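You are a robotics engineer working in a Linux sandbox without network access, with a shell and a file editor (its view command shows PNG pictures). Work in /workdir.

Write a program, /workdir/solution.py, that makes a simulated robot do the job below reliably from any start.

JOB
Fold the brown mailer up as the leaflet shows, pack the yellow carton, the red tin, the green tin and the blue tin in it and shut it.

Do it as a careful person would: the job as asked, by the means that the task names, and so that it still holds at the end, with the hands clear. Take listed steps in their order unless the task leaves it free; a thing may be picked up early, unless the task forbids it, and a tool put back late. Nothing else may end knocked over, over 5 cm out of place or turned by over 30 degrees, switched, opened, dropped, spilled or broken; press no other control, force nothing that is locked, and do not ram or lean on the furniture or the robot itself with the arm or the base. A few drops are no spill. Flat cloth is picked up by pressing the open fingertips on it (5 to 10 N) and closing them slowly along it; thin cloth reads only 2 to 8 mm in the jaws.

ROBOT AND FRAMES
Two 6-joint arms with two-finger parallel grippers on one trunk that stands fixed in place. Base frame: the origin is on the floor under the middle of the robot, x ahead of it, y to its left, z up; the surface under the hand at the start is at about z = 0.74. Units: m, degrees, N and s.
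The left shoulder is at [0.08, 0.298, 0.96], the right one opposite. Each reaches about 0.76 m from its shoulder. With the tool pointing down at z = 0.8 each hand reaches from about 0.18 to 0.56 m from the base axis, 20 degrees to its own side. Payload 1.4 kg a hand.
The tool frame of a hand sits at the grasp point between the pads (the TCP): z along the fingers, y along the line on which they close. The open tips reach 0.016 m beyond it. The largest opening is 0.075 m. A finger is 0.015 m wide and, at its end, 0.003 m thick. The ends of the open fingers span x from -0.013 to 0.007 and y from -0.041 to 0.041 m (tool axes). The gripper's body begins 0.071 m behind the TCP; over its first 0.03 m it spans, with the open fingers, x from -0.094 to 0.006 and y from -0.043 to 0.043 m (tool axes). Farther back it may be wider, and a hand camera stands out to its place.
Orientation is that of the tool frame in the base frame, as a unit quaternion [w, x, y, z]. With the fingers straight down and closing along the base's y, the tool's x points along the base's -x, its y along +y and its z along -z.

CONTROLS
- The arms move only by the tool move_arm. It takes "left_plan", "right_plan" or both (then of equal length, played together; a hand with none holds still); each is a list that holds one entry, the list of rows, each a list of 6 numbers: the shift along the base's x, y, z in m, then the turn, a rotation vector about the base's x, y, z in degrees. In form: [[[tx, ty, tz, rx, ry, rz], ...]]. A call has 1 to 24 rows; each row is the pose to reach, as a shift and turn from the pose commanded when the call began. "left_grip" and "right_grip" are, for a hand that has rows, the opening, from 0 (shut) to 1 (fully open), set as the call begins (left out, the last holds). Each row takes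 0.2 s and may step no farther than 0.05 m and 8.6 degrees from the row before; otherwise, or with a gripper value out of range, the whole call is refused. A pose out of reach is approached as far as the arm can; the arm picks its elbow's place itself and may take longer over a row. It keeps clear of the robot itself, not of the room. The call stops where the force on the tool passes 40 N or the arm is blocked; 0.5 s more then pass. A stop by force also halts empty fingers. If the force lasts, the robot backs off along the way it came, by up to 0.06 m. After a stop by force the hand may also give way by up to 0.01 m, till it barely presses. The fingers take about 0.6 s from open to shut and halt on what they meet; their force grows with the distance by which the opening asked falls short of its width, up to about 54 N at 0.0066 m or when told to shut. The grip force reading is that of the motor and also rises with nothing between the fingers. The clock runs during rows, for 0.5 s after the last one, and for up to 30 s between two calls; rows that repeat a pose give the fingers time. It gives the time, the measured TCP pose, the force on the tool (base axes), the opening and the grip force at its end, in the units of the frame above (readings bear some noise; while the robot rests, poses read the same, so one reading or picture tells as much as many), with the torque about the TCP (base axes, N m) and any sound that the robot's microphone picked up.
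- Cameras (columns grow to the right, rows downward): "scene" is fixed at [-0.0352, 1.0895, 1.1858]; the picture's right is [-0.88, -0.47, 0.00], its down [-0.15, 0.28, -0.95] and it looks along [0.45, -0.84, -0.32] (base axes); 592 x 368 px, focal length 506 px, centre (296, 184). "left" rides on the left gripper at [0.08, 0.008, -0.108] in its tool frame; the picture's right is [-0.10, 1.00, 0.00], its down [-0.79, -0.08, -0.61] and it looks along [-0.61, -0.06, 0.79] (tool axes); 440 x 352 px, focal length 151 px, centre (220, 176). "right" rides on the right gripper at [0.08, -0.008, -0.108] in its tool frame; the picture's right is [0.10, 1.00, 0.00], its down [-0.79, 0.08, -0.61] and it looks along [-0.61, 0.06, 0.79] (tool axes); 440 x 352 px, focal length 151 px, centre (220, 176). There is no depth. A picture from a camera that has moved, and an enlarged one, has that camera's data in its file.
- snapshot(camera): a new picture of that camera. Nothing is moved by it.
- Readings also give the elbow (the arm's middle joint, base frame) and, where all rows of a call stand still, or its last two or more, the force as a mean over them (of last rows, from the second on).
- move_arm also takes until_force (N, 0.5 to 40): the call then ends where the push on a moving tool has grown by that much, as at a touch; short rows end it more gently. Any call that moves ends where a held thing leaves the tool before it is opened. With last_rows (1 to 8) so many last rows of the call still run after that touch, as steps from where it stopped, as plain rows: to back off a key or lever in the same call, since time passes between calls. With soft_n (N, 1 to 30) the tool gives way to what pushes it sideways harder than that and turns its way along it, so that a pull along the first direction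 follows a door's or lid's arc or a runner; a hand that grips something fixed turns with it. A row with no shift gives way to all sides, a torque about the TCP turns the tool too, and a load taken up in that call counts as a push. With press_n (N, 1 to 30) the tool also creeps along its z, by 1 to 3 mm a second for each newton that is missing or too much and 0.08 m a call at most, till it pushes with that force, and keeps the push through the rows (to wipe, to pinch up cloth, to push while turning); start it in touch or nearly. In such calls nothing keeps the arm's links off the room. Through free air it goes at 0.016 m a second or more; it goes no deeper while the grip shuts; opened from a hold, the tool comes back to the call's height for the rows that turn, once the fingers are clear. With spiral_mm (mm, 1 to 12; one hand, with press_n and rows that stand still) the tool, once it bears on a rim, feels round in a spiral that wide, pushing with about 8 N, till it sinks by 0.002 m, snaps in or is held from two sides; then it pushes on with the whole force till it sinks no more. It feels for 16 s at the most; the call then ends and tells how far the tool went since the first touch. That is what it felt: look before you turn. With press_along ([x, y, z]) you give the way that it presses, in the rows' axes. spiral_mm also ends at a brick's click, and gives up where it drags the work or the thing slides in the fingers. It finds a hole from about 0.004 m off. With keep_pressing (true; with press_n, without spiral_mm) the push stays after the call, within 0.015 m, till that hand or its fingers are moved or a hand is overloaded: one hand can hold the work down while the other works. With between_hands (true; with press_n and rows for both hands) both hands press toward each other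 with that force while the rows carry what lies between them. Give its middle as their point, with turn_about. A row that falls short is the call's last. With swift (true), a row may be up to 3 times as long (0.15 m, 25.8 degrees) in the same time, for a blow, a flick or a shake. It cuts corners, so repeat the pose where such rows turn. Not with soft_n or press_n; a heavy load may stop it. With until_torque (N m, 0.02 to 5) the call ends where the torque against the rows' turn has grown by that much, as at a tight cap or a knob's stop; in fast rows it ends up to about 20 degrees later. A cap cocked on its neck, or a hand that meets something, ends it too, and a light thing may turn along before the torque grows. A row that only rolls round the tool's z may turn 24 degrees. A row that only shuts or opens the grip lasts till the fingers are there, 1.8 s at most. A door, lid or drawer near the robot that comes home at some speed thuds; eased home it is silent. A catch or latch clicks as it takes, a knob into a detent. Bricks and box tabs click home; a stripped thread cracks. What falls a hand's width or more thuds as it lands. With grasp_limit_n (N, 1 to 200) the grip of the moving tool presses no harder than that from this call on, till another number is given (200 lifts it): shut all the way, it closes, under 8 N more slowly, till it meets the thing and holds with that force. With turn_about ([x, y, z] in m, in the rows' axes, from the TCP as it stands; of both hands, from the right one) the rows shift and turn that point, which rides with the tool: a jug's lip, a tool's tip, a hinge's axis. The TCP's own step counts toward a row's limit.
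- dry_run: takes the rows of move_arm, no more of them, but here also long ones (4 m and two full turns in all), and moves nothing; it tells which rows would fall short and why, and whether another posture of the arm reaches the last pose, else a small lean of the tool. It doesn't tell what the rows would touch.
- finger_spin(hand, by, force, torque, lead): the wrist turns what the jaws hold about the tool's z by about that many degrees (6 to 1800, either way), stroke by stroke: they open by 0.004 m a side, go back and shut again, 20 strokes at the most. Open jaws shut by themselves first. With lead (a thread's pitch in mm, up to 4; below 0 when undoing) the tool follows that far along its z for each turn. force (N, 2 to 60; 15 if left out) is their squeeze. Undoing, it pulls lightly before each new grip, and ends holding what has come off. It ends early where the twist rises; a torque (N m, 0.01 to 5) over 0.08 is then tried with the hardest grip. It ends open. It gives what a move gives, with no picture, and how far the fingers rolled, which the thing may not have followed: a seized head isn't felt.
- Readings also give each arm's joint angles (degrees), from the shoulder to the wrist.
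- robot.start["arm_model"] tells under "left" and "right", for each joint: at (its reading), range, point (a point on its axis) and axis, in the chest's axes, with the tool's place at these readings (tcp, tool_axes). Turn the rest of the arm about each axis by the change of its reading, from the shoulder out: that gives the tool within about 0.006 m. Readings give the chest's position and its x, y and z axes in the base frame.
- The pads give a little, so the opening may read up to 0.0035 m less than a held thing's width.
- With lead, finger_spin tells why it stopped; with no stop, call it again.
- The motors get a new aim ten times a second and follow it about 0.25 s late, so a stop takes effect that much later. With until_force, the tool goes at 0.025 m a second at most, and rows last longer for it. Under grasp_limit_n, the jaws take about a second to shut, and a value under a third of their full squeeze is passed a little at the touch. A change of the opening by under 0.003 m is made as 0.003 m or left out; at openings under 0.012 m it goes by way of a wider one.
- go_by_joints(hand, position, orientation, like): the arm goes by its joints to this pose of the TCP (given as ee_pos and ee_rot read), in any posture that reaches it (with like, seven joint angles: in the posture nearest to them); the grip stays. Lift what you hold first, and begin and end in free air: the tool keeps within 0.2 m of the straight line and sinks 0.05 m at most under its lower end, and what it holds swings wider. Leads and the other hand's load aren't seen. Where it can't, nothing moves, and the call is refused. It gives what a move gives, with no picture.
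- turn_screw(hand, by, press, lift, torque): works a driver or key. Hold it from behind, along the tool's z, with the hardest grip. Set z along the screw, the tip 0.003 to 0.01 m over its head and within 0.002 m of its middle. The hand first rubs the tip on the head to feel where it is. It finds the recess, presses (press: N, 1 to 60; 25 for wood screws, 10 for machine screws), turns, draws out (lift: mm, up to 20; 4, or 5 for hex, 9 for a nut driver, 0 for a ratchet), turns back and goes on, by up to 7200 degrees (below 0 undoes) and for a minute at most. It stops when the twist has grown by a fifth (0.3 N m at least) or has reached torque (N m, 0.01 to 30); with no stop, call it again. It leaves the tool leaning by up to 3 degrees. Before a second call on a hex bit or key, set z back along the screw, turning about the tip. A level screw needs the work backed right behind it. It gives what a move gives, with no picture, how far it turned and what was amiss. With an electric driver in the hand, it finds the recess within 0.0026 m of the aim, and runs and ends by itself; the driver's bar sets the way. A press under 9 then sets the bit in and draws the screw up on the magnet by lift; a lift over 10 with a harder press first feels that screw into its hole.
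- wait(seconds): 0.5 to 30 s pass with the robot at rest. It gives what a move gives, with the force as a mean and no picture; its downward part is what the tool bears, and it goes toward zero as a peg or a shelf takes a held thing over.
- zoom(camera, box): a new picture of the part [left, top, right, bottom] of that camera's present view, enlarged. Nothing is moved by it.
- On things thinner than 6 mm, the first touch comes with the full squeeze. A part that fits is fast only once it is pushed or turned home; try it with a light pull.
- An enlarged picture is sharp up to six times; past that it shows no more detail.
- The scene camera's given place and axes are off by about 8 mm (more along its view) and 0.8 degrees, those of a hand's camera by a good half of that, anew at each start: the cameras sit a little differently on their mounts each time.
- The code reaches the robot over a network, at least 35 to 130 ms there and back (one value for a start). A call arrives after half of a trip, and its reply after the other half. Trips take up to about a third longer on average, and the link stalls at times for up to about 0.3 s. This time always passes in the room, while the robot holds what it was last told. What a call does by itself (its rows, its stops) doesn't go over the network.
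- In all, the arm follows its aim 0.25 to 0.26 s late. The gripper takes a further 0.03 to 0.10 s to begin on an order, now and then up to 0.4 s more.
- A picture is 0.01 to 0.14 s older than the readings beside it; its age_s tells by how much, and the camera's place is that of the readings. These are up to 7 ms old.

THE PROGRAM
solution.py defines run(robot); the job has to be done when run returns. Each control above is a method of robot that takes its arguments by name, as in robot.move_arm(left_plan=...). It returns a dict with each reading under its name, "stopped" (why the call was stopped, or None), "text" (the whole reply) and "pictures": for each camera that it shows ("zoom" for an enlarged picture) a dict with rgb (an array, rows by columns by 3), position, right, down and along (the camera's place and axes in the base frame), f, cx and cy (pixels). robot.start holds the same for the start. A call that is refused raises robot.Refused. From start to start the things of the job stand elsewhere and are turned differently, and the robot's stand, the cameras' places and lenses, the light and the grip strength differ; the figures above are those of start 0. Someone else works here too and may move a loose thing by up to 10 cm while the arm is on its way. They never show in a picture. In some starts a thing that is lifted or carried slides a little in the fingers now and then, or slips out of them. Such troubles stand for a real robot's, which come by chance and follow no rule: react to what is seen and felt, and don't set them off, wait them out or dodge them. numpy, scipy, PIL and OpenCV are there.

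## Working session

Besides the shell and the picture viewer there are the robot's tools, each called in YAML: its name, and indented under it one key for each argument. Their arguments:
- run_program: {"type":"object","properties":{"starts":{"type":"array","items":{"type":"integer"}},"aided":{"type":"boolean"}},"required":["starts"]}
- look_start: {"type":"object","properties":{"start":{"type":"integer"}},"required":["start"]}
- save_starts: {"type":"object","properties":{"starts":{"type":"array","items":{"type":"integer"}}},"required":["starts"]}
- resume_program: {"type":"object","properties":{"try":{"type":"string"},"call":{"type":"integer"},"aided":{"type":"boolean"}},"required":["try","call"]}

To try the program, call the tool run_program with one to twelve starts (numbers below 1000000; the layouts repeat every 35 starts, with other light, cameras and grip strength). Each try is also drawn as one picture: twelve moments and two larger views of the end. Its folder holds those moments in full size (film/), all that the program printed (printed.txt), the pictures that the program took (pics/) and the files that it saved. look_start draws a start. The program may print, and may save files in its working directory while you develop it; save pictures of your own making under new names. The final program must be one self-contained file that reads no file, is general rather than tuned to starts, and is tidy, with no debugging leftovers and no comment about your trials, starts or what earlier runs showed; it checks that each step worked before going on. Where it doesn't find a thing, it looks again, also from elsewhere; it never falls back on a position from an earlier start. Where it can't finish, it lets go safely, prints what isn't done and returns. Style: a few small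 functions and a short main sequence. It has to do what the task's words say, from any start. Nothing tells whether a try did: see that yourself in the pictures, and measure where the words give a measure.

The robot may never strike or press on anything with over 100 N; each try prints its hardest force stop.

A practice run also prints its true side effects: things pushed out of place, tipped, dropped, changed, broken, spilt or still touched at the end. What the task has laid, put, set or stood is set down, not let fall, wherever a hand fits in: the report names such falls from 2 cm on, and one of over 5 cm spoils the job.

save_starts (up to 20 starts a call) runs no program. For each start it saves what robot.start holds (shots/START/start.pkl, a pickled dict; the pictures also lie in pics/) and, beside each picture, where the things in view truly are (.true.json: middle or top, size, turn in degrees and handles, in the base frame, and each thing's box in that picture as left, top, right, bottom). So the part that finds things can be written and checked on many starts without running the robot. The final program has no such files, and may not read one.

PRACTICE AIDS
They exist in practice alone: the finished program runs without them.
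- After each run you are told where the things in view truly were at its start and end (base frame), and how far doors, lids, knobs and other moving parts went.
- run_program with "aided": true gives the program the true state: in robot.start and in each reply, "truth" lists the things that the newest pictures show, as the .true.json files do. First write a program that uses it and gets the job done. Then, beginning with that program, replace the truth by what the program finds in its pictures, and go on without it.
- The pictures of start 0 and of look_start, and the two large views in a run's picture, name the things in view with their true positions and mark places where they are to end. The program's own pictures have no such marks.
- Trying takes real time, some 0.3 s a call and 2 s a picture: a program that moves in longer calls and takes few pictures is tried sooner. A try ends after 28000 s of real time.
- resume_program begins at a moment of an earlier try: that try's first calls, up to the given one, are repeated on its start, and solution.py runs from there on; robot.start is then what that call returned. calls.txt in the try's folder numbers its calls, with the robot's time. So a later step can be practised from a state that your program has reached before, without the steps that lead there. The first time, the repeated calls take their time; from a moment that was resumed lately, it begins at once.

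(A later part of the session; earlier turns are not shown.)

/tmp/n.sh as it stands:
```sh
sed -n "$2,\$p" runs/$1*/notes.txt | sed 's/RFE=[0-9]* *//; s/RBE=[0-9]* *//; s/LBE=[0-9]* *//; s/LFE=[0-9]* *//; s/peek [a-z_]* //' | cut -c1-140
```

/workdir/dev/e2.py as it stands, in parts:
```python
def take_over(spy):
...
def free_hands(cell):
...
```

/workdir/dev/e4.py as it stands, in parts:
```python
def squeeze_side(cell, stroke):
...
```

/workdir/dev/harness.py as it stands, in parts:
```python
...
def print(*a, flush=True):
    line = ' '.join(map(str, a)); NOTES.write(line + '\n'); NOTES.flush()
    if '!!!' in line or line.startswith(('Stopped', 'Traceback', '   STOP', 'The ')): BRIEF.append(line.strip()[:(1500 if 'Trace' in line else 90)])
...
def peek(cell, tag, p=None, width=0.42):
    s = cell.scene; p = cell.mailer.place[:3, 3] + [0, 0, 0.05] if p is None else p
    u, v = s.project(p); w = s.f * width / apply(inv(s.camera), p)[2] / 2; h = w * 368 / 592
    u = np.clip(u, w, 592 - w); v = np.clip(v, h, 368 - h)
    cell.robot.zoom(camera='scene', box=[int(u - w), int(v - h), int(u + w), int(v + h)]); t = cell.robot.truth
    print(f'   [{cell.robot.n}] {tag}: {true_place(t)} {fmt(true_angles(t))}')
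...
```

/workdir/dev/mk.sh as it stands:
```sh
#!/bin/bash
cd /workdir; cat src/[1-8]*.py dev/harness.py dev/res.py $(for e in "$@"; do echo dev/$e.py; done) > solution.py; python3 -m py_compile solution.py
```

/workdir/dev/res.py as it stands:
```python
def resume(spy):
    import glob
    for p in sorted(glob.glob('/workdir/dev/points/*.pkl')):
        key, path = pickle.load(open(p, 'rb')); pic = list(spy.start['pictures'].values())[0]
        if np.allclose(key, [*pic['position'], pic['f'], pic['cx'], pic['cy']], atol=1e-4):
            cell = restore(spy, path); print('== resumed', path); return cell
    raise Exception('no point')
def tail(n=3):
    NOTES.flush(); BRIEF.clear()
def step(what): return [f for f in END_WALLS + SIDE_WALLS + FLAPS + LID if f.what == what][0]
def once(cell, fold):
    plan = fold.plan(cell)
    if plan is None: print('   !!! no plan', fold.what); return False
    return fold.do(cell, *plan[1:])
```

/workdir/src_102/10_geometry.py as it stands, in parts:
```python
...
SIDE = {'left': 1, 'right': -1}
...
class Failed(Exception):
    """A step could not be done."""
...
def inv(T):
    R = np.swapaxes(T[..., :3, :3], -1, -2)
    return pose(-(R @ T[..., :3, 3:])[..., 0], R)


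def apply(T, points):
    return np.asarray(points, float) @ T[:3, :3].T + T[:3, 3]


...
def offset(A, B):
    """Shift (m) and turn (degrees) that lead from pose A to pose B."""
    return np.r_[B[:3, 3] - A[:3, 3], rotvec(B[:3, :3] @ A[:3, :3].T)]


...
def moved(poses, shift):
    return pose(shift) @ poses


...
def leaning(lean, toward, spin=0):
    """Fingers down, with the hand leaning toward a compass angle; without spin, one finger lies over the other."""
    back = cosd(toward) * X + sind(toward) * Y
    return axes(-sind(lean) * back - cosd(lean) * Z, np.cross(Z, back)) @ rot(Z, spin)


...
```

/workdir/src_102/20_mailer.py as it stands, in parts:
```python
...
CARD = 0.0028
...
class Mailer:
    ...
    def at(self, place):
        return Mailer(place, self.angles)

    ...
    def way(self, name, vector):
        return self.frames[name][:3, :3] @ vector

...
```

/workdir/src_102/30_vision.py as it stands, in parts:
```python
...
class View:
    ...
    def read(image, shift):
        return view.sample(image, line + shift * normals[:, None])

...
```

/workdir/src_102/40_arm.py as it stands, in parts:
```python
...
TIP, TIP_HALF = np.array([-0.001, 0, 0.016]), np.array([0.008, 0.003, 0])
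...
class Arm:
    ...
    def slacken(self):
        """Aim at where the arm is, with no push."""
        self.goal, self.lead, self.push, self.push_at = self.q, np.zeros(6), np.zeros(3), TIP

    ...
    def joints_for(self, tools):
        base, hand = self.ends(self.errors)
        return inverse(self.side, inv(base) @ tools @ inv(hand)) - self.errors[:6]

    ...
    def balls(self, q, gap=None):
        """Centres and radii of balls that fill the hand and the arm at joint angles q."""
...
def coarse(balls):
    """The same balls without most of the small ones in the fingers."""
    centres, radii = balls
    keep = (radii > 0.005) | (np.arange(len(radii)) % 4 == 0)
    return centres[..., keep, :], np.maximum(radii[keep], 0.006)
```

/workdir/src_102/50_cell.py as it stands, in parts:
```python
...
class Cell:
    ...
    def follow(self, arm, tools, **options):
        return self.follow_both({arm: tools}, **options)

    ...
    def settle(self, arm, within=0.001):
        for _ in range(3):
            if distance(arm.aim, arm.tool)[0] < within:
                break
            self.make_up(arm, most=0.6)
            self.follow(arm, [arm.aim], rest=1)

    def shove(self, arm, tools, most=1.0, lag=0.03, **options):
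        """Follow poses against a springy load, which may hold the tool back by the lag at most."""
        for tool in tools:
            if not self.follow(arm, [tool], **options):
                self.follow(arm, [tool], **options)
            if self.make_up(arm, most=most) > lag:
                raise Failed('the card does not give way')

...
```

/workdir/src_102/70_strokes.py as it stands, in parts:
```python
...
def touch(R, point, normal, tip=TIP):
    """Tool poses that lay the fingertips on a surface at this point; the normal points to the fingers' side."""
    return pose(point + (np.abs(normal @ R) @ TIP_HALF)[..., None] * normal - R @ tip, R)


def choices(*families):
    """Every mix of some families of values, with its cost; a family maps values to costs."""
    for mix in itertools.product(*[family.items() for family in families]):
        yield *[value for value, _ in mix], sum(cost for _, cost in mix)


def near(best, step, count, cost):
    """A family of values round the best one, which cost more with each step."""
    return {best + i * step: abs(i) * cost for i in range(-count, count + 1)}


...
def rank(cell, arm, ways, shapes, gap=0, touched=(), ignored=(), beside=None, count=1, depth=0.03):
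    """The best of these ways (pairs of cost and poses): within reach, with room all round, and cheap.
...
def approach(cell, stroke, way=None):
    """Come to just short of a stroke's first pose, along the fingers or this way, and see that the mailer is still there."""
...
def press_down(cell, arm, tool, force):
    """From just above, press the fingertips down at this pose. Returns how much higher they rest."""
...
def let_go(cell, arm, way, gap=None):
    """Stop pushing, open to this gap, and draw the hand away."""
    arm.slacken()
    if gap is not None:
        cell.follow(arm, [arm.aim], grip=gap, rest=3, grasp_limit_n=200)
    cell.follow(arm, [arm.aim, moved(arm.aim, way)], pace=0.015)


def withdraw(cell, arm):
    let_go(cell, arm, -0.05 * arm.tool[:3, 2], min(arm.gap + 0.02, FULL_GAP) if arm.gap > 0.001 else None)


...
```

```bash
cd /workdir; cat > dev/e5.py <<'E'
def prop_ways(cell, arm, side, beside):
    """Ways to set the shut fingertips on the floor at the foot of a rolled side."""
    mailer, ways = cell.mailer, []
    for along, lean, toward, spin, cost in choices(near(0, 0.018, 2, 0.5), near(45, 7, 2, 1), near(0, 15, 3, 1), near(0, 30, 6, 0)):
        R = leaning(lean, arm.side * 90 + toward, spin)
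        tool = mailer.place @ touch(R, np.array([along, SIDE[side] * (0.095 - np.abs(R[1]) @ TIP_HALF), CARD]), Z)
        ways.append((cost, [tool, moved(tool, -0.03 * tool[:3, 2])]))
    return rank(cell, arm, ways, [mailer] * 2, touched=['base', side + ' inner'], beside=beside, depth=0.02,
                ignored=[f'{side} {part}' for part in ('outer', 'top', 'front ear', 'back ear')])


def prop_side(cell, stroke):
    """Set the other hand's fingertips against a squeezed side's foot, so that it cannot spring back when the jaws open."""
    arm, other, stage = stroke.arm, cell.other(stroke.arm), copy.copy(cell)
    high, out, stage.mailer = moved(stroke.tools[-1], 0.025 * Z), cell.mailer.way('base', arm.side * Y), stroke.shapes[-1].at(stroke.place)
    for prop in prop_ways(stage, other, arm.name, coarse(arm.balls(arm.joints_for(high)))):
        print('   prop', prop.score, apply(inv(stroke.place) @ prop.tools[0], TIP) * 1000, prop.tools[0][:3, 2] * 100, prop.tools[0][:3, 0] * 100)
        arm.push = np.zeros(3)
        cell.follow(arm, [arm.aim], grip=0.013, rest=3)
        cell.follow(arm, [high], rest=1)
        cell.follow(arm, [high], grip=0, rest=4, grasp_limit_n=28)
        arm.push, prop.tools = -5 * Z, moved(prop.tools, -0.006 * out)
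        cell.follow(arm, [high], rest=1)
        withdraw(cell, other)
        approach(stage, prop)
        other.push = -2 * Z
        cell.follow(other, [prop.tools[0]], pace=0.004, rest=1)
        other.push = 5 * out - 2 * Z
        cell.follow(other, [moved(prop.tools[0], 0.009 * out)], pace=0.003, rest=2)
        other.slacken()
        other.push = -15 * Z
        cell.follow(other, [other.aim], rest=2)
        print('   propped', apply(inv(stroke.place), other.tip) * 1000, other.force)


def roll_side(cell, stroke):
    """Roll the side over and squeeze it, and then press on its ridge to send the tabs home."""
    approach(cell, stroke)
    arm, steps = stroke.arm, list(zip(stroke.tools, stroke.gaps))
    for tool, gap in steps[1:-1]:
        cell.shove(arm, [tool], 0.4, grip=gap, grasp_limit_n=15)
    if not squeeze_side(cell, stroke):
        for tool, gap in steps[-2:1:-1]:
            cell.follow(arm, [tool], grip=gap, grasp_limit_n=200)
        raise Failed('the side does not lie flat')
    if cell.variety and cell.clicks < 2:
        prop_side(cell, stroke)
    let_go(cell, arm, 0.08 * Z, 0.03)
    along = apply(inv(stroke.place) @ stroke.tools[-1], TIP)[0]
    for across in (0.098, 0.095):
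        ridge = touch(stroke.tools[-1][:3, :3], apply(stroke.place, [along, arm.side * across, 0.068]), Z)
        cell.follow(arm, [moved(ridge, 0.015 * Z)], grip=0, rest=4)
        cell.follow(arm, [moved(ridge, 0.004 * Z)], rest=1)
        cell.settle(arm)
        press_down(cell, arm, ridge, 24)
        peek(cell, 'pressed')
        let_go(cell, arm, (offset(arm.tool, ridge)[2] + 0.018) * Z)
PEEK_FOLLOW = ('squeeze_side', 'prop_side')
def experiment(spy):
    cell = take_over(spy)
    free_hands(cell)
    cell.variety = 3
    once(cell, step('roll over the left side'))
E
dev/mk.sh pk e2 e5
```

```text
(no output)
```

resume_program:
  try: "102_start28"
  call: 729
  aided: true

```text
start 28: the program ran to its end; ended at 1518 s after 89 calls; force stops 0; side effects: none; picture: runs/109_start28/film.png
truly, at the start (base frame, m): brown mailer middle [0.32, -0.071, 0.741], turned -62.0 degrees; yellow carton middle [0.304, -0.309, 0.751], turned -6.0 degrees; brown mailer inside top [0.324, -0.069, 0.743], turned -62.0 degrees; red tin middle [0.292, 0.203, 0.75], turned -132.0 degrees; green tin middle [0.288, 0.309, 0.75], turned 45.0 degrees; blue tin middle [0.324, -0.457, 0.75], turned 167.0 degrees; brown mailer left outer wall middle [0.256, 0.049, 0.741], turned to 0.0 degrees (shut 90.0, open 0.0); brown mailer left wall top middle [0.239, 0.08, 0.741], turned to 0.0 degrees (shut 90.0, open 0.0); brown mailer left inner wall middle [0.222, 0.111, 0.741], turned to 0.0 degrees (shut 90.0, open 0.0); brown mailer left back ear middle [0.343, 0.088, 0.741], turned to 0.0 degrees (shut 90.0, open 0.0); brown mailer left front ear middle [0.175, -0.003, 0.741], turned to -0.0 degrees (shut 90.0, open 0.0); brown mailer right front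 ear middle [0.297, -0.229, 0.741], turned to -0.0 degrees (shut 90.0, open 0.0); brown mailer back wall middle [0.405, -0.025, 0.741], turned to -0.0 degrees (shut 90.0, open 0.0); brown mailer front wall middle [0.236, -0.117, 0.741], turned to 0.0 degrees (shut 90.0, open 0.0); brown mailer right outer wall middle [0.385, -0.191, 0.741], turned to 0.0 degrees (shut 90.0, open 0.0); brown mailer right wall top middle [0.402, -0.222, 0.741], turned to 0.0 degrees (shut 90.0, open 0.0)
truly, at the end (base frame, m): brown mailer middle [0.377, -0.114, 0.741], turned -90.0 degrees; yellow carton middle [0.349, -0.554, 0.751], turned 1.0 degrees; brown mailer inside top [0.381, -0.114, 0.743], turned -90.0 degrees; red tin middle [0.375, 0.364, 0.75], turned -160.0 degrees; green tin middle [0.288, 0.309, 0.75], turned 45.0 degrees; blue tin middle [0.324, -0.457, 0.75], turned 167.0 degrees; brown mailer left lid wing middle [0.454, 0.001, 0.869], turned to 0.0 degrees (shut 90.0, open 0.0); brown mailer right lid wing middle [0.453, -0.231, 0.869], turned to -1.5 degrees (shut 90.0, open 0.0); brown mailer left wall top middle [0.378, 0.029, 0.796], turned to 44.3 degrees (shut 90.0, open 0.0); brown mailer left inner wall middle [0.377, -0.002, 0.807], turned to 70.7 degrees (shut 90.0, open 0.0); brown mailer right inner wall middle [0.375, -0.32, 0.75], turned to 15.6 degrees (shut 90.0, open 0.0); brown mailer tuck flap middle [0.463, -0.115, 0.959], turned to 0.1 degrees (shut 90.0, open 0.0); brown mailer left back ear middle [0.416, -0.015, 0.775], turned to 90.6 degrees (shut 90.0, open 0.0); brown mailer right wall top middle [0.375, -0.286, 0.742], turned to 0.0 degrees (shut 90.0, open 0.0); brown mailer left outer wall middle [0.378, 0.009, 0.767], turned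 to 51.4 degrees (shut 90.0, open 0.0); brown mailer right back ear middle [0.414, -0.216, 0.775], turned to 87.6 degrees (shut 90.0, open 0.0)
truly, parts that move: brown mailer left outer wall turns from 90 (shut) to 0 (open) degrees: 0 at the start, 0 to 90.4 on the way, 51.4 at the end; brown mailer left wall top turns from 90 (shut) to 0 (open) degrees: 0 at the start, 0 to 67.8 on the way, 44.3 at the end; brown mailer left inner wall turns from 90 (shut) to 0 (open) degrees: 0 at the start, 0 to 119.2 on the way, 70.7 at the end; brown mailer left back ear turns from 90 (shut) to 0 (open) degrees: 0 at the start, 0 to 99.8 on the way, 90.6 at the end; brown mailer left front ear turns from 90 (shut) to 0 (open) degrees: -0 at the start, -0 to 104.4 on the way, 92.1 at the end; brown mailer right front ear turns from 90 (shut) to 0 (open) degrees: -0 at the start, -0 to 90.2 on the way, 82.6 at the end; brown mailer back wall turns from 90 (shut) to 0 (open) degrees: -0 at the start, -0 to 86 on the way, 84.7 at the end; brown mailer front wall turns from 90 (shut) to 0 (open) degrees: 0 at the start, 0 to 83.9 on the way, 82.6 at the end
!!! NOT DONE roll over the left side 875
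end 875 real 70 cpu 9
```

```bash
cd /workdir; sh /tmp/n.sh 109 9 | head -90; grep -v "^8[0-3]" runs/109*/trace.txt | cut -c1-200 | tail -40
```

```text
== 804 roll over the left side left -2/4  (real 17, waited 11)
   [809] approach<take [ 373.4 -120.4   -1.4] err [-3.6 -6.4 -1.4] n282 s0.002 LI=70(63) (83)
   [820] peek roll_side: [ 377. -114.    0.  741.    0.] LI=63 LT=44 LO=54 front=78 back=84
   [822] peek roll_side: [ 377. -114.    0.  741.    0.] LT=44 LI=63 LO=76 front=78 back=84
   [824] peek roll_side: [ 377. -114.    0.  741.    0.] LT=44 LI=63 LO=88 front=78 back=84
   [826] peek roll_side: [ 377. -114.    0.  741.    0.] LI=65 LT=45 LO=88 front=78 back=84
   [828] peek roll_side: [ 377. -114.    0.  741.    0.] LI=75 LT=52 LO=89 front=78 back=84
   [830] peek roll_side: [ 377. -114.    0.  741.    0.] LI=89 LO=90 LT=48 front=79 back=84
   [832] peek roll_side: [ 377. -114.    0.  741.    0.] LI=102 LO=90 LT=46 front=79 back=84
   [834] peek roll_side: [ 377. -114.    0.  741.    0.] LI=109 LO=89 LT=47 front=80 back=84
   [836] gap 16.4: [ 377. -114.    0.  741.    0.] LO=90 LI=117 LT=55 front=81 back=84
   [838] gap 13.9: [ 377. -114.    0.  741.    0.] LO=90 LI=119 LT=56 front=82 back=84
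   [840] gap 8.7: [ 377. -114.    0.  741.    0.] LO=90 LI=119 LT=60 front=82 back=84
   [842] gap 8.4: [ 377. -114.    0.  741.    0.] LO=90 LI=119 LT=60 front=83 back=84
   [844] gap 8.4: [ 377. -114.    0.  741.    0.] LO=90 LI=116 LT=64 front=83 back=84
   [846] gap 8.4: [ 377. -114.    0.  741.    0.] LO=90 LI=115 LT=64 front=83 back=84
   [849] after roll_side: [ 377. -114.    0.  741.    0.] LI=70 LT=44 front=83 LO=52 back=84 
   [860] after roll_side: [ 377. -114.    0.  741.    0.] LI=71 front=83 LT=44 LO=52 back=84 
   [869] after roll_side: [ 377. -114.    0.  741.    0.] LI=71 front=83 LT=44 LO=52 back=85 
   [875] inspect<do [ 373.1 -120.5   -1.4] err [-3.9 -6.5 -1.4] n708 s0.004 front=81 back=84 (91) LW=-1(0) LO=52(51) LT=23(44) LI=90(71) (88
   !!! NOT DONE roll over the left side 875
== end 875 real 70 waited 62 cpu 9
791 l n4 tip[-25.1  96.7   9.2] miss[-0.4 -3.4 -1.2] F[-0.4  0.7  3.5] gap 30.4 lead[0. 0. 0. 0. 0. 0.] let_go<free_hands<experiment
792 l n7 tip[-29.1  97.4  84. ] miss[-4.1 -2.9 -6.2] F[ 0.4  0.2 -3.3] gap 30.4 lead[0. 0. 0. 0. 0. 0.] let_go<free_hands<experiment
794 r n7 tip[-57.4 -91.5  46.5] miss[-25.  -17.2 -17.1] F[ 2.9  1.  -1.2] gap 45.0 lead[0. 0. 0. 0. 0. 0.] let_go<free_hands<experiment
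796 l n7 tip[-28.6  97.8 132.3] miss[-3.6 -2.4 -8. ] F[-1.8  1.7 -1.6] gap 30.4 lead[0. 0. 0. 0. 0. 0.] free_hands<experiment<run
798 r n7 tip[-58.4 -92.   95.2] miss[-26.  -17.8 -18.3] F[-2.   1.7 -3.1] gap 45.0 lead[0. 0. 0. 0. 0. 0.] free_hands<experiment<run
841 l n6 tip[-21.4 101.   11.3] miss[3.4 1.  2.7] F[ 2.9 -2.9  8.6] gap 8.4 lead[ 0.   0.3  0.1 -0.2 -0.3  0.2] squeeze_side<roll_side<do
843 l n5 tip[-24.6 100.5   8.1] miss[ 0.4  0.7 -0.5] F[-2.4  2.3  4.3] gap 8.4 lead[ 0.   0.3  0.1 -0.2 -0.3  0.2] squeeze_side<roll_side<do
845 l n4 tip[-25.1 101.5   5.9] miss[-0.1  1.7  1.4] F[-2.8  3.4 18.9] gap 8.4 lead[ 0.   0.3  0.1 -0.2 -0.3  0.2] squeeze_side<roll_side<do
847 l n4 tip[-25.2 102.2   5.4] miss[-0.1  0.7 -0.5] F[ 2.7 -3.1 -1.7] gap 30.4 lead[0. 0. 0. 0. 0. 0.] let_go<roll_side<do
848 l n7 tip[-26.3 101.6  83.6] miss[-1.1  0.1 -2.3] F[-2.4  2.5 -2.9] gap 30.4 lead[0. 0. 0. 0. 0. 0.] let_go<roll_side<do
850 l n5 tip[-24.9  98.7  85.4] miss[0.1 0.7 0.5] F[0.8 0.1 1.5] gap 0.0 lead[0. 0. 0. 0. 0. 0.] roll_side<do<do
851 l n3 tip[-24.5  98.4  75.8] miss[0.5 0.3 1.8] F[-0.2  0.6  2.1] gap 0.0 lead[0. 0. 0. 0. 0. 0.] roll_side<do<do
852 l n2 tip[-25.   98.2  72.7] miss[ 0.   0.2 -1.2] F[-0.5  0.5  0.4] gap 0.0 lead[ 0.1 -0.   0.5 -0.7 -0.1 -0.1] settle<roll_side<do
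853 l n2 tip[-24.4  96.9  73.6] miss[ 0.5 -1.  -0.4] F[-2.2  3.6 -1.4] gap 0.0 lead[ 0.  -0.   0.2 -0.2 -0.2 -0.1] settle<roll_side<do
854 l n2 tip[-25.2  99.1  74.8] miss[-0.2  1.   0.8] F[ 1.5 -1.4 -0.6] gap 0.0 lead[ 0.   0.1 -0.1  0.3 -0.1 -0. ] settle<roll_side<do
855 l n3 tip[-26.9 100.2  70.3] miss[-1.8  2.2  1.4] F[ 1.3 -1.7  4.6] gap 0.0 lead[ 0.   0.1 -0.1  0.3 -0.1 -0. ] press_down<roll_side<do
856 l n2 tip[-26.9 100.2  69.5] miss[-1.7  2.2 -0.4] F[-0.1  0.8  8. ] gap 0.0 lead[ 0.   0.1 -0.1  0.3 -0.1 -0. ] press_down<roll_side<do
857 l n2 tip[-27.9  99.2  68.2] miss[-2.7  1.3 -1.3] F[-1.4  1.  13.7] gap 0.0 lead[ 0.   0.1 -0.1  0.3 -0.1 -0. ] press_down<roll_side<do
858 l n2 tip[-28.1  96.   66.7] miss[-3.  -1.6 -2.8] F[ 0.1 -1.3 20.6] gap 0.0 lead[ 0.   0.1 -0.1  0.3 -0.1 -0. ] press_down<roll_side<do
859 l n3 tip[-28.6  95.8  87.2] miss[-0.5 -0.1 -0.7] F[ 4.6 -5.8 -0.3] gap 0.0 lead[0. 0. 0. 0. 0. 0.] let_go<roll_side<do
861 l n5 tip[-24.9  93.8  85.5] miss[ 0.1 -1.1  0.6] F[-2.2  3.9  0.4] gap 0.0 lead[0. 0. 0. 0. 0. 0.] roll_side<do<do
862 l n3 tip[-25.7  94.9  74.8] miss[-0.6 -0.   0.8] F[ 0.8 -0.4  0.8] gap 0.0 lead[0. 0. 0. 0. 0. 0.] roll_side<do<do
863 l n2 tip[-25.9  95.1  74.3] miss[-0.9  0.1  0.3] F[-0.5  0.6  1.3] gap 0.0 lead[ 0.   0.1  0.  -0.2  0.3  0.2] settle<roll_side<do
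864 l n3 tip[-25.4  94.8  70.1] miss[-0.4 -0.   1.2] F[ 2.7 -3.4  6. ] gap 0.0 lead[ 0.   0.1  0.  -0.2  0.3  0.2] press_down<roll_side<do
865 l n2 tip[-25.7  93.9  69.1] miss[-0.7 -0.9 -0.8] F[ 3.5 -2.4  9.5] gap 0.0 lead[ 0.   0.1  0.  -0.2  0.3  0.2] press_down<roll_side<do
866 l n2 tip[-26.   92.4  67.9] miss[-1.1 -2.4 -1.2] F[-0.5 -0.1 15.3] gap 0.0 lead[ 0.   0.1  0.  -0.2  0.3  0.2] press_down<roll_side<do
867 l n2 tip[-25.9  90.4  66.1] miss[-1.  -4.2 -3. ] F[-1.5  1.4 21.6] gap 0.0 lead[ 0.   0.1  0.  -0.2  0.3  0.2] press_down<roll_side<do
868 l n3 tip[-25.8  89.7  84.7] miss[ 0.1 -0.7 -3.2] F[-0.8  0.1 -2.4] gap 0.0 lead[0. 0. 0. 0. 0. 0.] let_go<roll_side<do
870 r n7 tip[-26.6 -73.6  65.9] miss[ 1.9 -0.4 -2.7] F[ 2.6  0.4 -2.1] gap 45.0 lead[0. 0. 0. 0. 0. 0.] let_go<leave<do
871 l n15 tip[ 53.  204.7 219. ] miss[ 0.1  0.5 -0.9] F[-3.   0.1 -1.2] gap 0.0 lead[0. 0. 0. 0. 0. 0.] travel<look_at<inspect
872 r n22 tip[  10.7 -226.4  206.8] miss[-1.  -2.8 -0.8] F[-4.1  2.1 -1.8] gap 45.0 lead[0. 0. 0. 0. 0. 0.] travel<look_at<inspect
```

```bash
cd /workdir; sed -i "s/^    cell.variety = 3$/    cell.variety = 3; step('roll over the left side').play = roll_side/" dev/e5.py; dev/mk.sh pk e2 e5
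```

```text
(no output)
```

resume_program:
  try: "102_start28"
  call: 729
  aided: true

```text
start 28: the program ran to its end; ended at 1551 s after 114 calls; force stops 0; side effects: none; picture: runs/110_start28/film.png
truly, at the start (base frame, m): brown mailer middle [0.32, -0.071, 0.741], turned -62.0 degrees; yellow carton middle [0.304, -0.309, 0.751], turned -6.0 degrees; brown mailer inside top [0.324, -0.069, 0.743], turned -62.0 degrees; red tin middle [0.292, 0.203, 0.75], turned -132.0 degrees; green tin middle [0.288, 0.309, 0.75], turned 45.0 degrees; blue tin middle [0.324, -0.457, 0.75], turned 167.0 degrees; brown mailer left outer wall middle [0.256, 0.049, 0.741], turned to 0.0 degrees (shut 90.0, open 0.0); brown mailer left wall top middle [0.239, 0.08, 0.741], turned to 0.0 degrees (shut 90.0, open 0.0); brown mailer left inner wall middle [0.222, 0.111, 0.741], turned to 0.0 degrees (shut 90.0, open 0.0); brown mailer left back ear middle [0.343, 0.088, 0.741], turned to 0.0 degrees (shut 90.0, open 0.0); brown mailer left front ear middle [0.175, -0.003, 0.741], turned to -0.0 degrees (shut 90.0, open 0.0); brown mailer right front ear middle [0.297, -0.229, 0.741], turned to -0.0 degrees (shut 90.0, open 0.0); brown mailer back wall middle [0.405, -0.025, 0.741], turned to -0.0 degrees (shut 90.0, open 0.0); brown mailer front wall middle [0.236, -0.117, 0.741], turned to 0.0 degrees (shut 90.0, open 0.0); brown mailer right outer wall middle [0.385, -0.191, 0.741], turned to 0.0 degrees (shut 90.0, open 0.0); brown mailer right wall top middle [0.402, -0.222, 0.741], turned to 0.0 degrees (shut 90.0, open 0.0)
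truly, at the end (base frame, m): brown mailer middle [0.371, -0.096, 0.741], turned -92.0 degrees; yellow carton middle [0.349, -0.554, 0.751], turned 1.0 degrees; brown mailer inside top [0.375, -0.096, 0.743], turned -92.0 degrees; red tin middle [0.375, 0.364, 0.75], turned -160.0 degrees; green tin middle [0.288, 0.309, 0.75], turned 45.0 degrees; blue tin middle [0.324, -0.457, 0.75], turned 167.0 degrees; brown mailer left lid wing middle [0.454, 0.017, 0.869], turned to 0.0 degrees (shut 90.0, open 0.0); brown mailer left wall top middle [0.377, 0.047, 0.796], turned to 42.1 degrees (shut 90.0, open 0.0); brown mailer right lid wing middle [0.446, -0.216, 0.869], turned to -1.5 degrees (shut 90.0, open 0.0); brown mailer left inner wall middle [0.375, 0.016, 0.808], turned to 70.1 degrees (shut 90.0, open 0.0); brown mailer left outer wall middle [0.376, 0.027, 0.767], turned to 51.5 degrees (shut 90.0, open 0.0); brown mailer right inner wall middle [0.363, -0.302, 0.75], turned to 15.6 degrees (shut 90.0, open 0.0); brown mailer left back ear middle [0.414, 0.003, 0.776], turned to 88.4 degrees (shut 90.0, open 0.0); brown mailer left front ear middle [0.336, 0.006, 0.776], turned to 87.3 degrees (shut 90.0, open 0.0); brown mailer right wall top middle [0.364, -0.268, 0.742], turned to 0.0 degrees (shut 90.0, open 0.0); brown mailer right back ear middle [0.406, -0.202, 0.776], turned to 80.4 degrees (shut 90.0, open 0.0)
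truly, parts that move: brown mailer left outer wall turns from 90 (shut) to 0 (open) degrees: 0 at the start, 0 to 90.5 on the way, 51.5 at the end; brown mailer left wall top turns from 90 (shut) to 0 (open) degrees: 0 at the start, 0 to 69.5 on the way, 42.1 at the end; brown mailer left inner wall turns from 90 (shut) to 0 (open) degrees: 0 at the start, 0 to 118.1 on the way, 70.1 at the end; brown mailer left back ear turns from 90 (shut) to 0 (open) degrees: 0 at the start, 0 to 91.5 on the way, 88.4 at the end; brown mailer left front ear turns from 90 (shut) to 0 (open) degrees: -0 at the start, -0 to 94.1 on the way, 87.3 at the end; brown mailer right front ear turns from 90 (shut) to 0 (open) degrees: -0 at the start, -0 to 90.2 on the way, 83 at the end; brown mailer back wall turns from 90 (shut) to 0 (open) degrees: -0 at the start, -0 to 86 on the way, 83.7 at the end; brown mailer front wall turns from 90 (shut) to 0 (open) degrees: 0 at the start, 0 to 83.4 on the way, 83.4 at the end
!!! withdraw right None
!!! NOT DONE roll over the left side 900
end 900 real 95 cpu 11
```

```bash
cd /workdir; sh /tmp/n.sh 110 19 | head -90; grep -v "^8[0-3]\|^7" runs/110*/trace.txt | sed 's/lead\[.*\]//' | cut -c1-200 | tail -48
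```

```text
   [838] gap 18.9: [ 377. -115.    0.  741.    0.] LO=90 LI=117 LT=53 front=80 back=84
   [840] gap 14.3: [ 377. -115.    0.  741.    0.] LO=90 LI=117 LT=58 front=82 back=84
   [842] gap 8.7: [ 377. -115.    0.  741.    0.] LO=90 LI=118 LT=62 front=83 back=84
   [844] gap 8.4: [ 377. -115.    0.  741.    0.] LO=90 LI=118 LT=62 front=83 back=84
   [846] gap 9.3: [ 377. -115.    0.  741.    0.] LO=90 LI=115 LT=65 front=83 back=84
   [848] gap 10.5: [ 377. -115.    0.  741.    0.] LO=90 LI=114 LT=66 front=83 back=84
   prop -4.068092872553495 [ 0.  89.4  5.2] [ 40.5  67.6 -61.6] [-85.8  51.4   0. ]
   [850] gap 12.4: [ 377. -115.    0.  741.    0.] LO=90 LI=113 LT=66 front=83 back=84
   [852] gap 12.7: [ 377. -115.    0.  741.    0.] LI=112 LO=90 LT=62 front=83 back=84
   [854] gap 8.4: [ 377. -115.    0.  741.    0.] LI=115 LO=90 LT=64 front=83 back=84
   [856] gap 8.4: [ 377. -115.    0.  741.    0.] LI=115 LO=90 LT=64 front=83 back=84
   !!! withdraw right None
   [864] gap 0.0: [ 373. -114.   -1.  741.    0.] LI=116 LO=90 LT=64 front=83 back=84 
   [866] gap 0.0: [ 373. -114.   -1.  742.    0.] LI=116 LO=90 LT=64 front=83 back=84 
   [868] gap 0.0: [ 373. -114.   -1.  741.    0.] LI=116 LO=90 LT=64 front=83 back=84 
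   propped [-3.1 90.3  1.5] [2.3 2.  8.7]
   [871] after roll_side: [ 373. -114.   -1.  741.    0.] LI=114 LO=90 LT=64 front=83 back=84 
   [881] pressed: [ 373. -114.   -1.  741.    0.] LI=109 LT=70 LO=90 front=83 back=84 
   [883] after roll_side: [ 373. -114.   -1.  741.    0.] LI=109 LO=90 LT=69 front=83 back=84 
   [891] pressed: [ 373. -114.   -1.  742.    0.] LI=109 LT=69 LO=90 front=83 back=84 
   [893] after roll_side: [ 372. -114.   -1.  741.    0.] LI=109 LO=90 LT=69 front=83 back=84 
   [900] inspect<do [ 367.9 -102.    -3.2] err [-3.1 -6.  -1.2] n716 s0.005 front=81 back=83 (87) (88) LW=-1(0) LO=53(52) LT=80(42) LI=87(70
   !!! NOT DONE roll over the left side 900
== end 900 real 95 waited 85 cpu 11
841 l n7 tip[-21.6 100.2  10.7] miss[3.2 0.7 2.4] F[-2.   6.4  7.9] gap 8.7  squeeze_side<roll_side<do
843 l n6 tip[-21.3 100.6  10.8] miss[3.5 0.7 2.2] F[ 2.4 -2.8  9.6] gap 8.4  squeeze_side<roll_side<do
845 l n5 tip[-23.2 100.1   7.4] miss[ 1.7  0.3 -1.2] F[-2.7  2.5  3.9] gap 9.3  squeeze_side<roll_side<do
847 l n5 tip[-25.4 101.1   2.4] miss[-0.3  1.3 -2.1] F[-2.5 -0.4  7.3] gap 10.5  squeeze_side<roll_side<do
849 l n4 tip[-24.7 101.6   3.3] miss[ 0.4  1.8 -1.2] F[-2.1  4.1  3.4] gap 12.4  prop_side<roll_side<do
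851 l n5 tip[-24.5  98.4  28.8] miss[ 0.5 -1.4 -4.7] F[ 1.1 -0.7 -3.9] gap 12.7  prop_side<roll_side<do
853 l n5 tip[-24.  100.5  29.4] miss[ 1.   0.6 -4.1] F[ 1.1 -1.3 -0.3] gap 8.4  prop_side<roll_side<do
855 l n2 tip[-24.8 100.4  28.6] miss[ 0.2  0.6 -4.9] F[ 3.6 -3.3  0.6] gap 8.4  prop_side<roll_side<do
857 r n4 tip[ -2.1 -31.9   8.8] miss[4.2 3.1 5.5] F[ 1.6 -0.7 -2.6] gap 64.8  let_go<withdraw<prop_side
858 r n5 tip[-19.9 -60.   44.6] miss[ 0.2 -0.   0.3] F[ 4.   1.3 -2.9] gap 65.1  let_go<withdraw<prop_side
860 r n29 tip[-15.4  63.4  24.1] miss[-3.6  0.6  0.5] F[-1.6 -0.8  3.9] gap 0.0  travel<approach<prop_side
861 r n4 tip[-5.6 77.1 11.2] miss[-2.5 -0.7  1.2] F[-1.8 -0.9  3.6] gap 0.0  approach<prop_side<roll_side
862 r n2 tip[-3.3 77.9  9.3] miss[-0.1  0.  -0.8] F[-1.9 -1.   3.4] gap 0.0  settle<approach<prop_side
863 r n4 tip[-0.2 84.   3.7] miss[-0.1  0.6 -1.5] F[ 0.  -1.   4.6] gap 0.0  prop_side<roll_side<do
865 r n6 tip[-1.4 94.4  4.8] miss[-1.2  1.8 -0.5] F[-0.3 -0.8  4.5] gap 0.0  prop_side<roll_side<do
867 r n3 tip[-3.1 90.3  1.5] miss[-1.8 -3.9 -3.1] F[2.3 2.  8.7] gap 0.0  prop_side<roll_side<do
869 l n4 tip[-25.4 102.8  29.5] miss[0.9 0.1 0.5] F[-1.   0.6  0.1] gap 30.4  let_go<roll_side<do
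870 l n7 tip[-25.  102.1 108.7] miss[ 1.3 -0.6 -0.3] F[-1.6  2.4 -2.3] gap 30.4  let_go<roll_side<do
872 l n8 tip[-24.8  98.9  86.6] miss[0.2 0.8 1.6] F[-1.4  2.   1.3] gap 0.0  roll_side<do<do
873 l n3 tip[-24.8  99.7  75.4] miss[0.2 1.7 1.5] F[ 0.6 -0.5  0.2] gap 0.0  roll_side<do<do
874 l n2 tip[-25.1  98.8  72.9] miss[-0.1  0.7 -1. ] F[-3.9  4.5 -0.1] gap 0.0  settle<roll_side<do
875 l n2 tip[-24.3  96.7  72.5] miss[ 0.7 -1.2 -1.4] F[ 3.4 -3.9 -1.5] gap 0.0  settle<roll_side<do
876 l n2 tip[-24.6  96.5  73.6] miss[ 0.4 -1.4 -0.3] F[ 0.  1. -1.] gap 0.0  settle<roll_side<do
877 l n3 tip[-25.5  97.   69.8] miss[-0.6 -0.9  0.9] F[ 1.  -1.9  4.5] gap 0.0  press_down<roll_side<do
878 l n2 tip[-25.8  97.1  69.2] miss[-0.8 -0.9 -0.7] F[-3.2  3.   4.1] gap 0.0  press_down<roll_side<do
879 l n2 tip[-26.6  97.1  67.3] miss[-1.7 -0.8 -1.9] F[ 0.   2.2 13.1] gap 0.0  press_down<roll_side<do
880 l n2 tip[-26.5  98.1  65.9] miss[-1.5  0.2 -3.3] F[ 1.5  0.1 22.1] gap 0.0  press_down<roll_side<do
882 l n3 tip[-26.1  97.4  84.3] miss[ 0.4 -0.7 -3.6] F[ 0.6  0.1 -3.1] gap 0.0  let_go<roll_side<do
884 l n5 tip[-22.7  93.8  85.2] miss[ 2.2 -1.1  0.2] F[-2.5  4.1 -0.8] gap 0.0  roll_side<do<do
885 l n3 tip[-24.3  94.9  76. ] miss[ 0.7 -0.1  2. ] F[-0.3  0.4  2. ] gap 0.0  roll_side<do<do
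886 l n2 tip[-24.2  95.   74. ] miss[ 0.8 -0.   0.1] F[-1.7  1.3  1.7] gap 0.0  settle<roll_side<do
887 l n3 tip[-25.9  95.1  66.6] miss[-0.9  0.2 -2.4] F[-1.9  1.7  0.8] gap 0.0  press_down<roll_side<do
888 l n2 tip[-25.7  95.   64.9] miss[-0.6 -0.  -5. ] F[-3.6  4.6 -0.1] gap 0.0  press_down<roll_side<do
889 l n2 tip[-26.9  95.   55.9] miss[-1.8  0.1 -9. ] F[-2.9  2.   1.6] gap 0.0  press_down<roll_side<do
890 l n2 tip[-28.6  94.9  51. ] miss[ -3.3  -0.  -13.9] F[ 0.7 -0.6  4.1] gap 0.0  press_down<roll_side<do
892 l n4 tip[-29.1  93.6  86. ] miss[-0.5 -1.3 -1.9] F[ 0.5  1.  -1.9] gap 0.0  let_go<roll_side<do
894 r n7 tip[-31.2  35.1  50.2] miss[ 3.2 -0.4 -0.7] F[ 3.   1.3 -5.2] gap 0.0  let_go<leave<do
895 l n19 tip[ 19.3 233.8 178.6] miss[0.6 0.4 1.7] F[-1.4 -0.1  2.2] gap 0.0  travel<look_at<inspect
897 r n28 tip[  -6.6 -213.3  193.2] miss[ 0.  -0.9 -1.5] F[-3.5  2.3 -0.1] gap 0.0  travel<look_at<inspect
```

```bash
cd /workdir; python3 - <<'E'
s=open('dev/e5.py').read()
a=s.index("        other.push = -2 * Z\n"); b=s.index("        print('   propped'")
s=s[:a]+'''        other.push = -2 * Z
        cell.follow(other, [prop.tools[0]], pace=0.004, rest=1)
        for outward, down in ((6, 2), (11, 4), (11, 12), (8, 18)):
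            other.push = outward * out - down * Z
            cell.follow(other, [moved(prop.tools[0], 0.009 * out)], pace=0.003, rest=2)
'''+s[b:]
open('dev/e5.py','w').write(s)
E
dev/mk.sh pk e2 e5
```

```text
(no output)
```

resume_program:
  try: "102_start28"
  call: 729
  aided: true

```text
start 28: the program ran to its end; ended at 1560 s after 121 calls; force stops 0; side effects: none; picture: runs/111_start28/film.png
truly, at the start (base frame, m): brown mailer middle [0.32, -0.071, 0.741], turned -62.0 degrees; yellow carton middle [0.304, -0.309, 0.751], turned -6.0 degrees; brown mailer inside top [0.324, -0.069, 0.743], turned -62.0 degrees; red tin middle [0.292, 0.203, 0.75], turned -132.0 degrees; green tin middle [0.288, 0.309, 0.75], turned 45.0 degrees; blue tin middle [0.324, -0.457, 0.75], turned 167.0 degrees; brown mailer left outer wall middle [0.256, 0.049, 0.741], turned to 0.0 degrees (shut 90.0, open 0.0); brown mailer left wall top middle [0.239, 0.08, 0.741], turned to 0.0 degrees (shut 90.0, open 0.0); brown mailer left inner wall middle [0.222, 0.111, 0.741], turned to 0.0 degrees (shut 90.0, open 0.0); brown mailer left back ear middle [0.343, 0.088, 0.741], turned to 0.0 degrees (shut 90.0, open 0.0); brown mailer left front ear middle [0.175, -0.003, 0.741], turned to -0.0 degrees (shut 90.0, open 0.0); brown mailer right front ear middle [0.297, -0.229, 0.741], turned to -0.0 degrees (shut 90.0, open 0.0); brown mailer back wall middle [0.405, -0.025, 0.741], turned to -0.0 degrees (shut 90.0, open 0.0); brown mailer front wall middle [0.236, -0.117, 0.741], turned to 0.0 degrees (shut 90.0, open 0.0); brown mailer right outer wall middle [0.385, -0.191, 0.741], turned to 0.0 degrees (shut 90.0, open 0.0); brown mailer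 right wall top middle [0.402, -0.222, 0.741], turned to 0.0 degrees (shut 90.0, open 0.0)
truly, at the end (base frame, m): brown mailer middle [0.362, -0.118, 0.741], turned -89.0 degrees; yellow carton middle [0.349, -0.554, 0.751], turned 1.0 degrees; brown mailer inside top [0.366, -0.118, 0.743], turned -89.0 degrees; red tin middle [0.375, 0.364, 0.75], turned -160.0 degrees; green tin middle [0.288, 0.309, 0.75], turned 45.0 degrees; blue tin middle [0.324, -0.457, 0.75], turned 167.0 degrees; brown mailer right lid wing middle [0.434, -0.234, 0.87], turned to -1.5 degrees (shut 90.0, open 0.0); brown mailer left lid wing middle [0.43, -0.001, 0.87], turned to 0.0 degrees (shut 90.0, open 0.0); brown mailer right inner wall middle [0.365, -0.324, 0.75], turned to 15.6 degrees (shut 90.0, open 0.0); brown mailer right back ear middle [0.401, -0.223, 0.774], turned to 80.3 degrees (shut 90.0, open 0.0); brown mailer right wall top middle [0.365, -0.29, 0.742], turned to 0.0 degrees (shut 90.0, open 0.0); brown mailer tuck flap middle [0.436, -0.117, 0.96], turned to 0.1 degrees (shut 90.0, open 0.0); brown mailer right front ear middle [0.327, -0.222, 0.774], turned to 83.0 degrees (shut 90.0, open 0.0); brown mailer right outer wall middle [0.364, -0.254, 0.742], turned to 0.0 degrees (shut 90.0, open 0.0); brown mailer left wall top middle [0.36, -0.018, 0.807], turned to 79.5 degrees (shut 90.0, open 0.0); brown mailer lid middle [0.432, -0.117, 0.869], turned to -0.5 degrees (shut 90.0, open 0.0)
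truly, parts that move: brown mailer left outer wall turns from 90 (shut) to 0 (open) degrees: 0 at the start, 0 to 90.5 on the way, 89.6 at the end; brown mailer left wall top turns from 90 (shut) to 0 (open) degrees: 0 at the start, 0 to 80.1 on the way, 79.5 at the end; brown mailer left inner wall turns from 90 (shut) to 0 (open) degrees: 0 at the start, 0 to 118.1 on the way, 99.7 at the end; brown mailer left back ear turns from 90 (shut) to 0 (open) degrees: 0 at the start, 0 to 91.4 on the way, 89.6 at the end; brown mailer left front ear turns from 90 (shut) to 0 (open) degrees: -0 at the start, -0 to 94 on the way, 89.6 at the end; brown mailer right front ear turns from 90 (shut) to 0 (open) degrees: -0 at the start, -0 to 90.2 on the way, 83 at the end; brown mailer back wall turns from 90 (shut) to 0 (open) degrees: -0 at the start, -0 to 87.8 on the way, 87.8 at the end; brown mailer front wall turns from 90 (shut) to 0 (open) degrees: 0 at the start, 0 to 87.7 on the way, 87.7 at the end
!!! withdraw right None
end 907 real 137 cpu 11
```

```bash
cd /workdir; sh /tmp/n.sh 111 23 | head -90; grep "prop_side\|press_down<roll" runs/111*/trace.txt | sed 's/lead\[.*\]//' | cut -c1-200 | tail -20
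```

```text
   [847] gap 8.7: [ 377. -115.    0.  741.    0.] LO=90 LI=114 LT=66 front=83 back=84
   [849] gap 9.3: [ 377. -115.    0.  741.    0.] LO=90 LI=112 LT=67 front=83 back=84
   prop -2.974410129573849 [-36.   91.1   5.2] [ 21.7  75.8 -61.6] [-96.2  27.5   0. ]
   [851] gap 13.3: [ 377. -115.    0.  741.    0.] LO=90 LI=112 LT=67 front=83 back=84
   [853] gap 12.1: [ 377. -115.    0.  741.    0.] LI=112 LO=90 LT=64 front=83 back=84
   [855] gap 8.7: [ 377. -115.    0.  741.    0.] LI=114 LO=90 LT=66 front=83 back=84
   [857] gap 8.7: [ 377. -115.    0.  741.    0.] LI=114 LO=90 LT=66 front=83 back=84
   !!! withdraw right None
   [865] gap 0.0: [ 372. -114.   -1.  741.    0.] LI=114 LO=90 LT=65 front=83 back=84 
   [867] gap 0.0: [ 372. -114.   -1.  742.    0.] LI=114 LO=90 LT=65 front=83 back=84 
   [869] gap 0.0: [ 372. -114.   -1.  742.    0.] LI=114 LO=90 LT=65 front=83 back=84 
   [871] gap 0.0: [ 372. -114.   -1.  741.    0.] LI=114 LO=90 LT=65 front=83 back=84 
   [873] gap 0.0: [ 372. -114.   -1.  741.    0.] LI=114 LO=90 LT=65 front=83 back=84 
   propped [-38.2  94.8   1.4] [ 2.1 -0.4 10.2]
   [876] after roll_side: [ 372. -114.   -1.  741.    0.] LI=114 LO=90 LT=65 front=83 back=84 
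   [886] pressed: [ 372. -114.   -1.  741.    0.] LT=79 LI=101 LO=90 front=84 back=84 
   SOUND 887 heard: click, click let_go<roll_side<do
   [888] after roll_side: [ 372. -114.   -1.  741.    0.] LT=80 LI=100 LO=90 front=87 back=87 
   [898] pressed: [ 372. -113.   -1.  742.    0.] LT=80 LI=100 LO=90 front=88 back=88 
   [900] after roll_side: [ 372. -113.   -1.  741.    0.] LI=100 LT=80 LO=90 front=88 back=88 
   [907] inspect<do [ 359.  -125.1   -0.2] err [-3.  -7.1 -1.2] n868 s0.004 front=86 back=88 (90) LW=-1(0) LO=87 LT=80(80) LI=90 (80) RW=-2(
== end 907 real 137 waited 126 cpu 11
854 l n5 tip[-26.2 100.4  30.8] miss[-1.1  0.6 -2.7] F[ 3.7 -3.6 -0.9] gap 8.7  prop_side<roll_side<do
856 l n2 tip[-26.4 100.9  30. ] miss[-1.4  1.1 -3.5] F[-2.1  1.8  0.3] gap 8.7  prop_side<roll_side<do
858 r n4 tip[ -1.4 -34.9   7. ] miss[4.6 0.4 3.7] F[ 2.   0.7 -3.4] gap 64.8  let_go<withdraw<prop_side
859 r n5 tip[-20.1 -62.1  45.2] miss[-0.  -1.8  1. ] F[ 3.   1.3 -2.5] gap 65.1  let_go<withdraw<prop_side
861 r n34 tip[-41.4  60.6  24.4] miss[ 0.6 -1.7  0.8] F[-1.8 -0.9  2.6] gap 0.0  travel<approach<prop_side
862 r n4 tip[-38.4  79.   11.6] miss[-0.7 -0.1  1.6] F[-1.5 -1.1  3.6] gap 0.0  approach<prop_side<roll_side
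863 r n2 tip[-38.   78.7   9.6] miss[-0.4 -0.4 -0.5] F[-0.2 -0.5  2.5] gap 0.0  settle<approach<prop_side
864 r n4 tip[-36.9  84.1   3.5] miss[-0.9 -1.  -1.6] F[-1.1 -1.2  4.5] gap 0.0  prop_side<roll_side<do
866 r n6 tip[-36.9  96.2   6.8] miss[-0.8  1.9  1.4] F[-0.6 -1.5  3. ] gap 0.0  prop_side<roll_side<do
868 r n3 tip[-36.5  96.6   6.8] miss[-0.5  2.3  1.4] F[-1.1 -2.5  2.3] gap 0.0  prop_side<roll_side<do
870 r n3 tip[-37.5  95.4   3. ] miss[-1.5  1.2 -2.2] F[ 1.3 -1.   5.7] gap 0.0  prop_side<roll_side<do
872 r n3 tip[-38.2  94.8   1.4] miss[-2.1  0.7 -3.7] F[ 2.1 -0.4 10.2] gap 0.0  prop_side<roll_side<do
882 l n3 tip[-24.7  98.5  70.3] miss[0.3 0.6 1.4] F[ 1.8 -1.6  2.1] gap 0.0  press_down<roll_side<do
883 l n2 tip[-25.3  98.3  69.3] miss[-0.3  0.3 -0.7] F[-3.6  3.8  2.8] gap 0.0  press_down<roll_side<do
884 l n2 tip[-24.7  99.2  68. ] miss[ 0.3  1.2 -1.3] F[ 1.7 -2.2  9.7] gap 0.0  press_down<roll_side<do
885 l n2 tip[-25.7  99.3  66.2] miss[-0.7  1.3 -3.1] F[ 1.9 -2.3 15.2] gap 0.0  press_down<roll_side<do
894 l n3 tip[-26.3  96.3  68.2] miss[-1.2  1.3 -0.7] F[ 0.1 -0.2  0.4] gap 0.0  press_down<roll_side<do
895 l n2 tip[-26.8  96.8  65.5] miss[-1.7  1.8 -4.4] F[-2.   3.1  0.6] gap 0.0  press_down<roll_side<do
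896 l n2 tip[-28.2  96.4  59.1] miss[-3.   1.4 -6.3] F[0.9 0.1 3.6] gap 0.0  press_down<roll_side<do
897 l n2 tip[-29.5  96.8  53. ] miss[ -4.2   1.8 -12.4] F[-1.4  2.1  3.1] gap 0.0  press_down<roll_side<do
```

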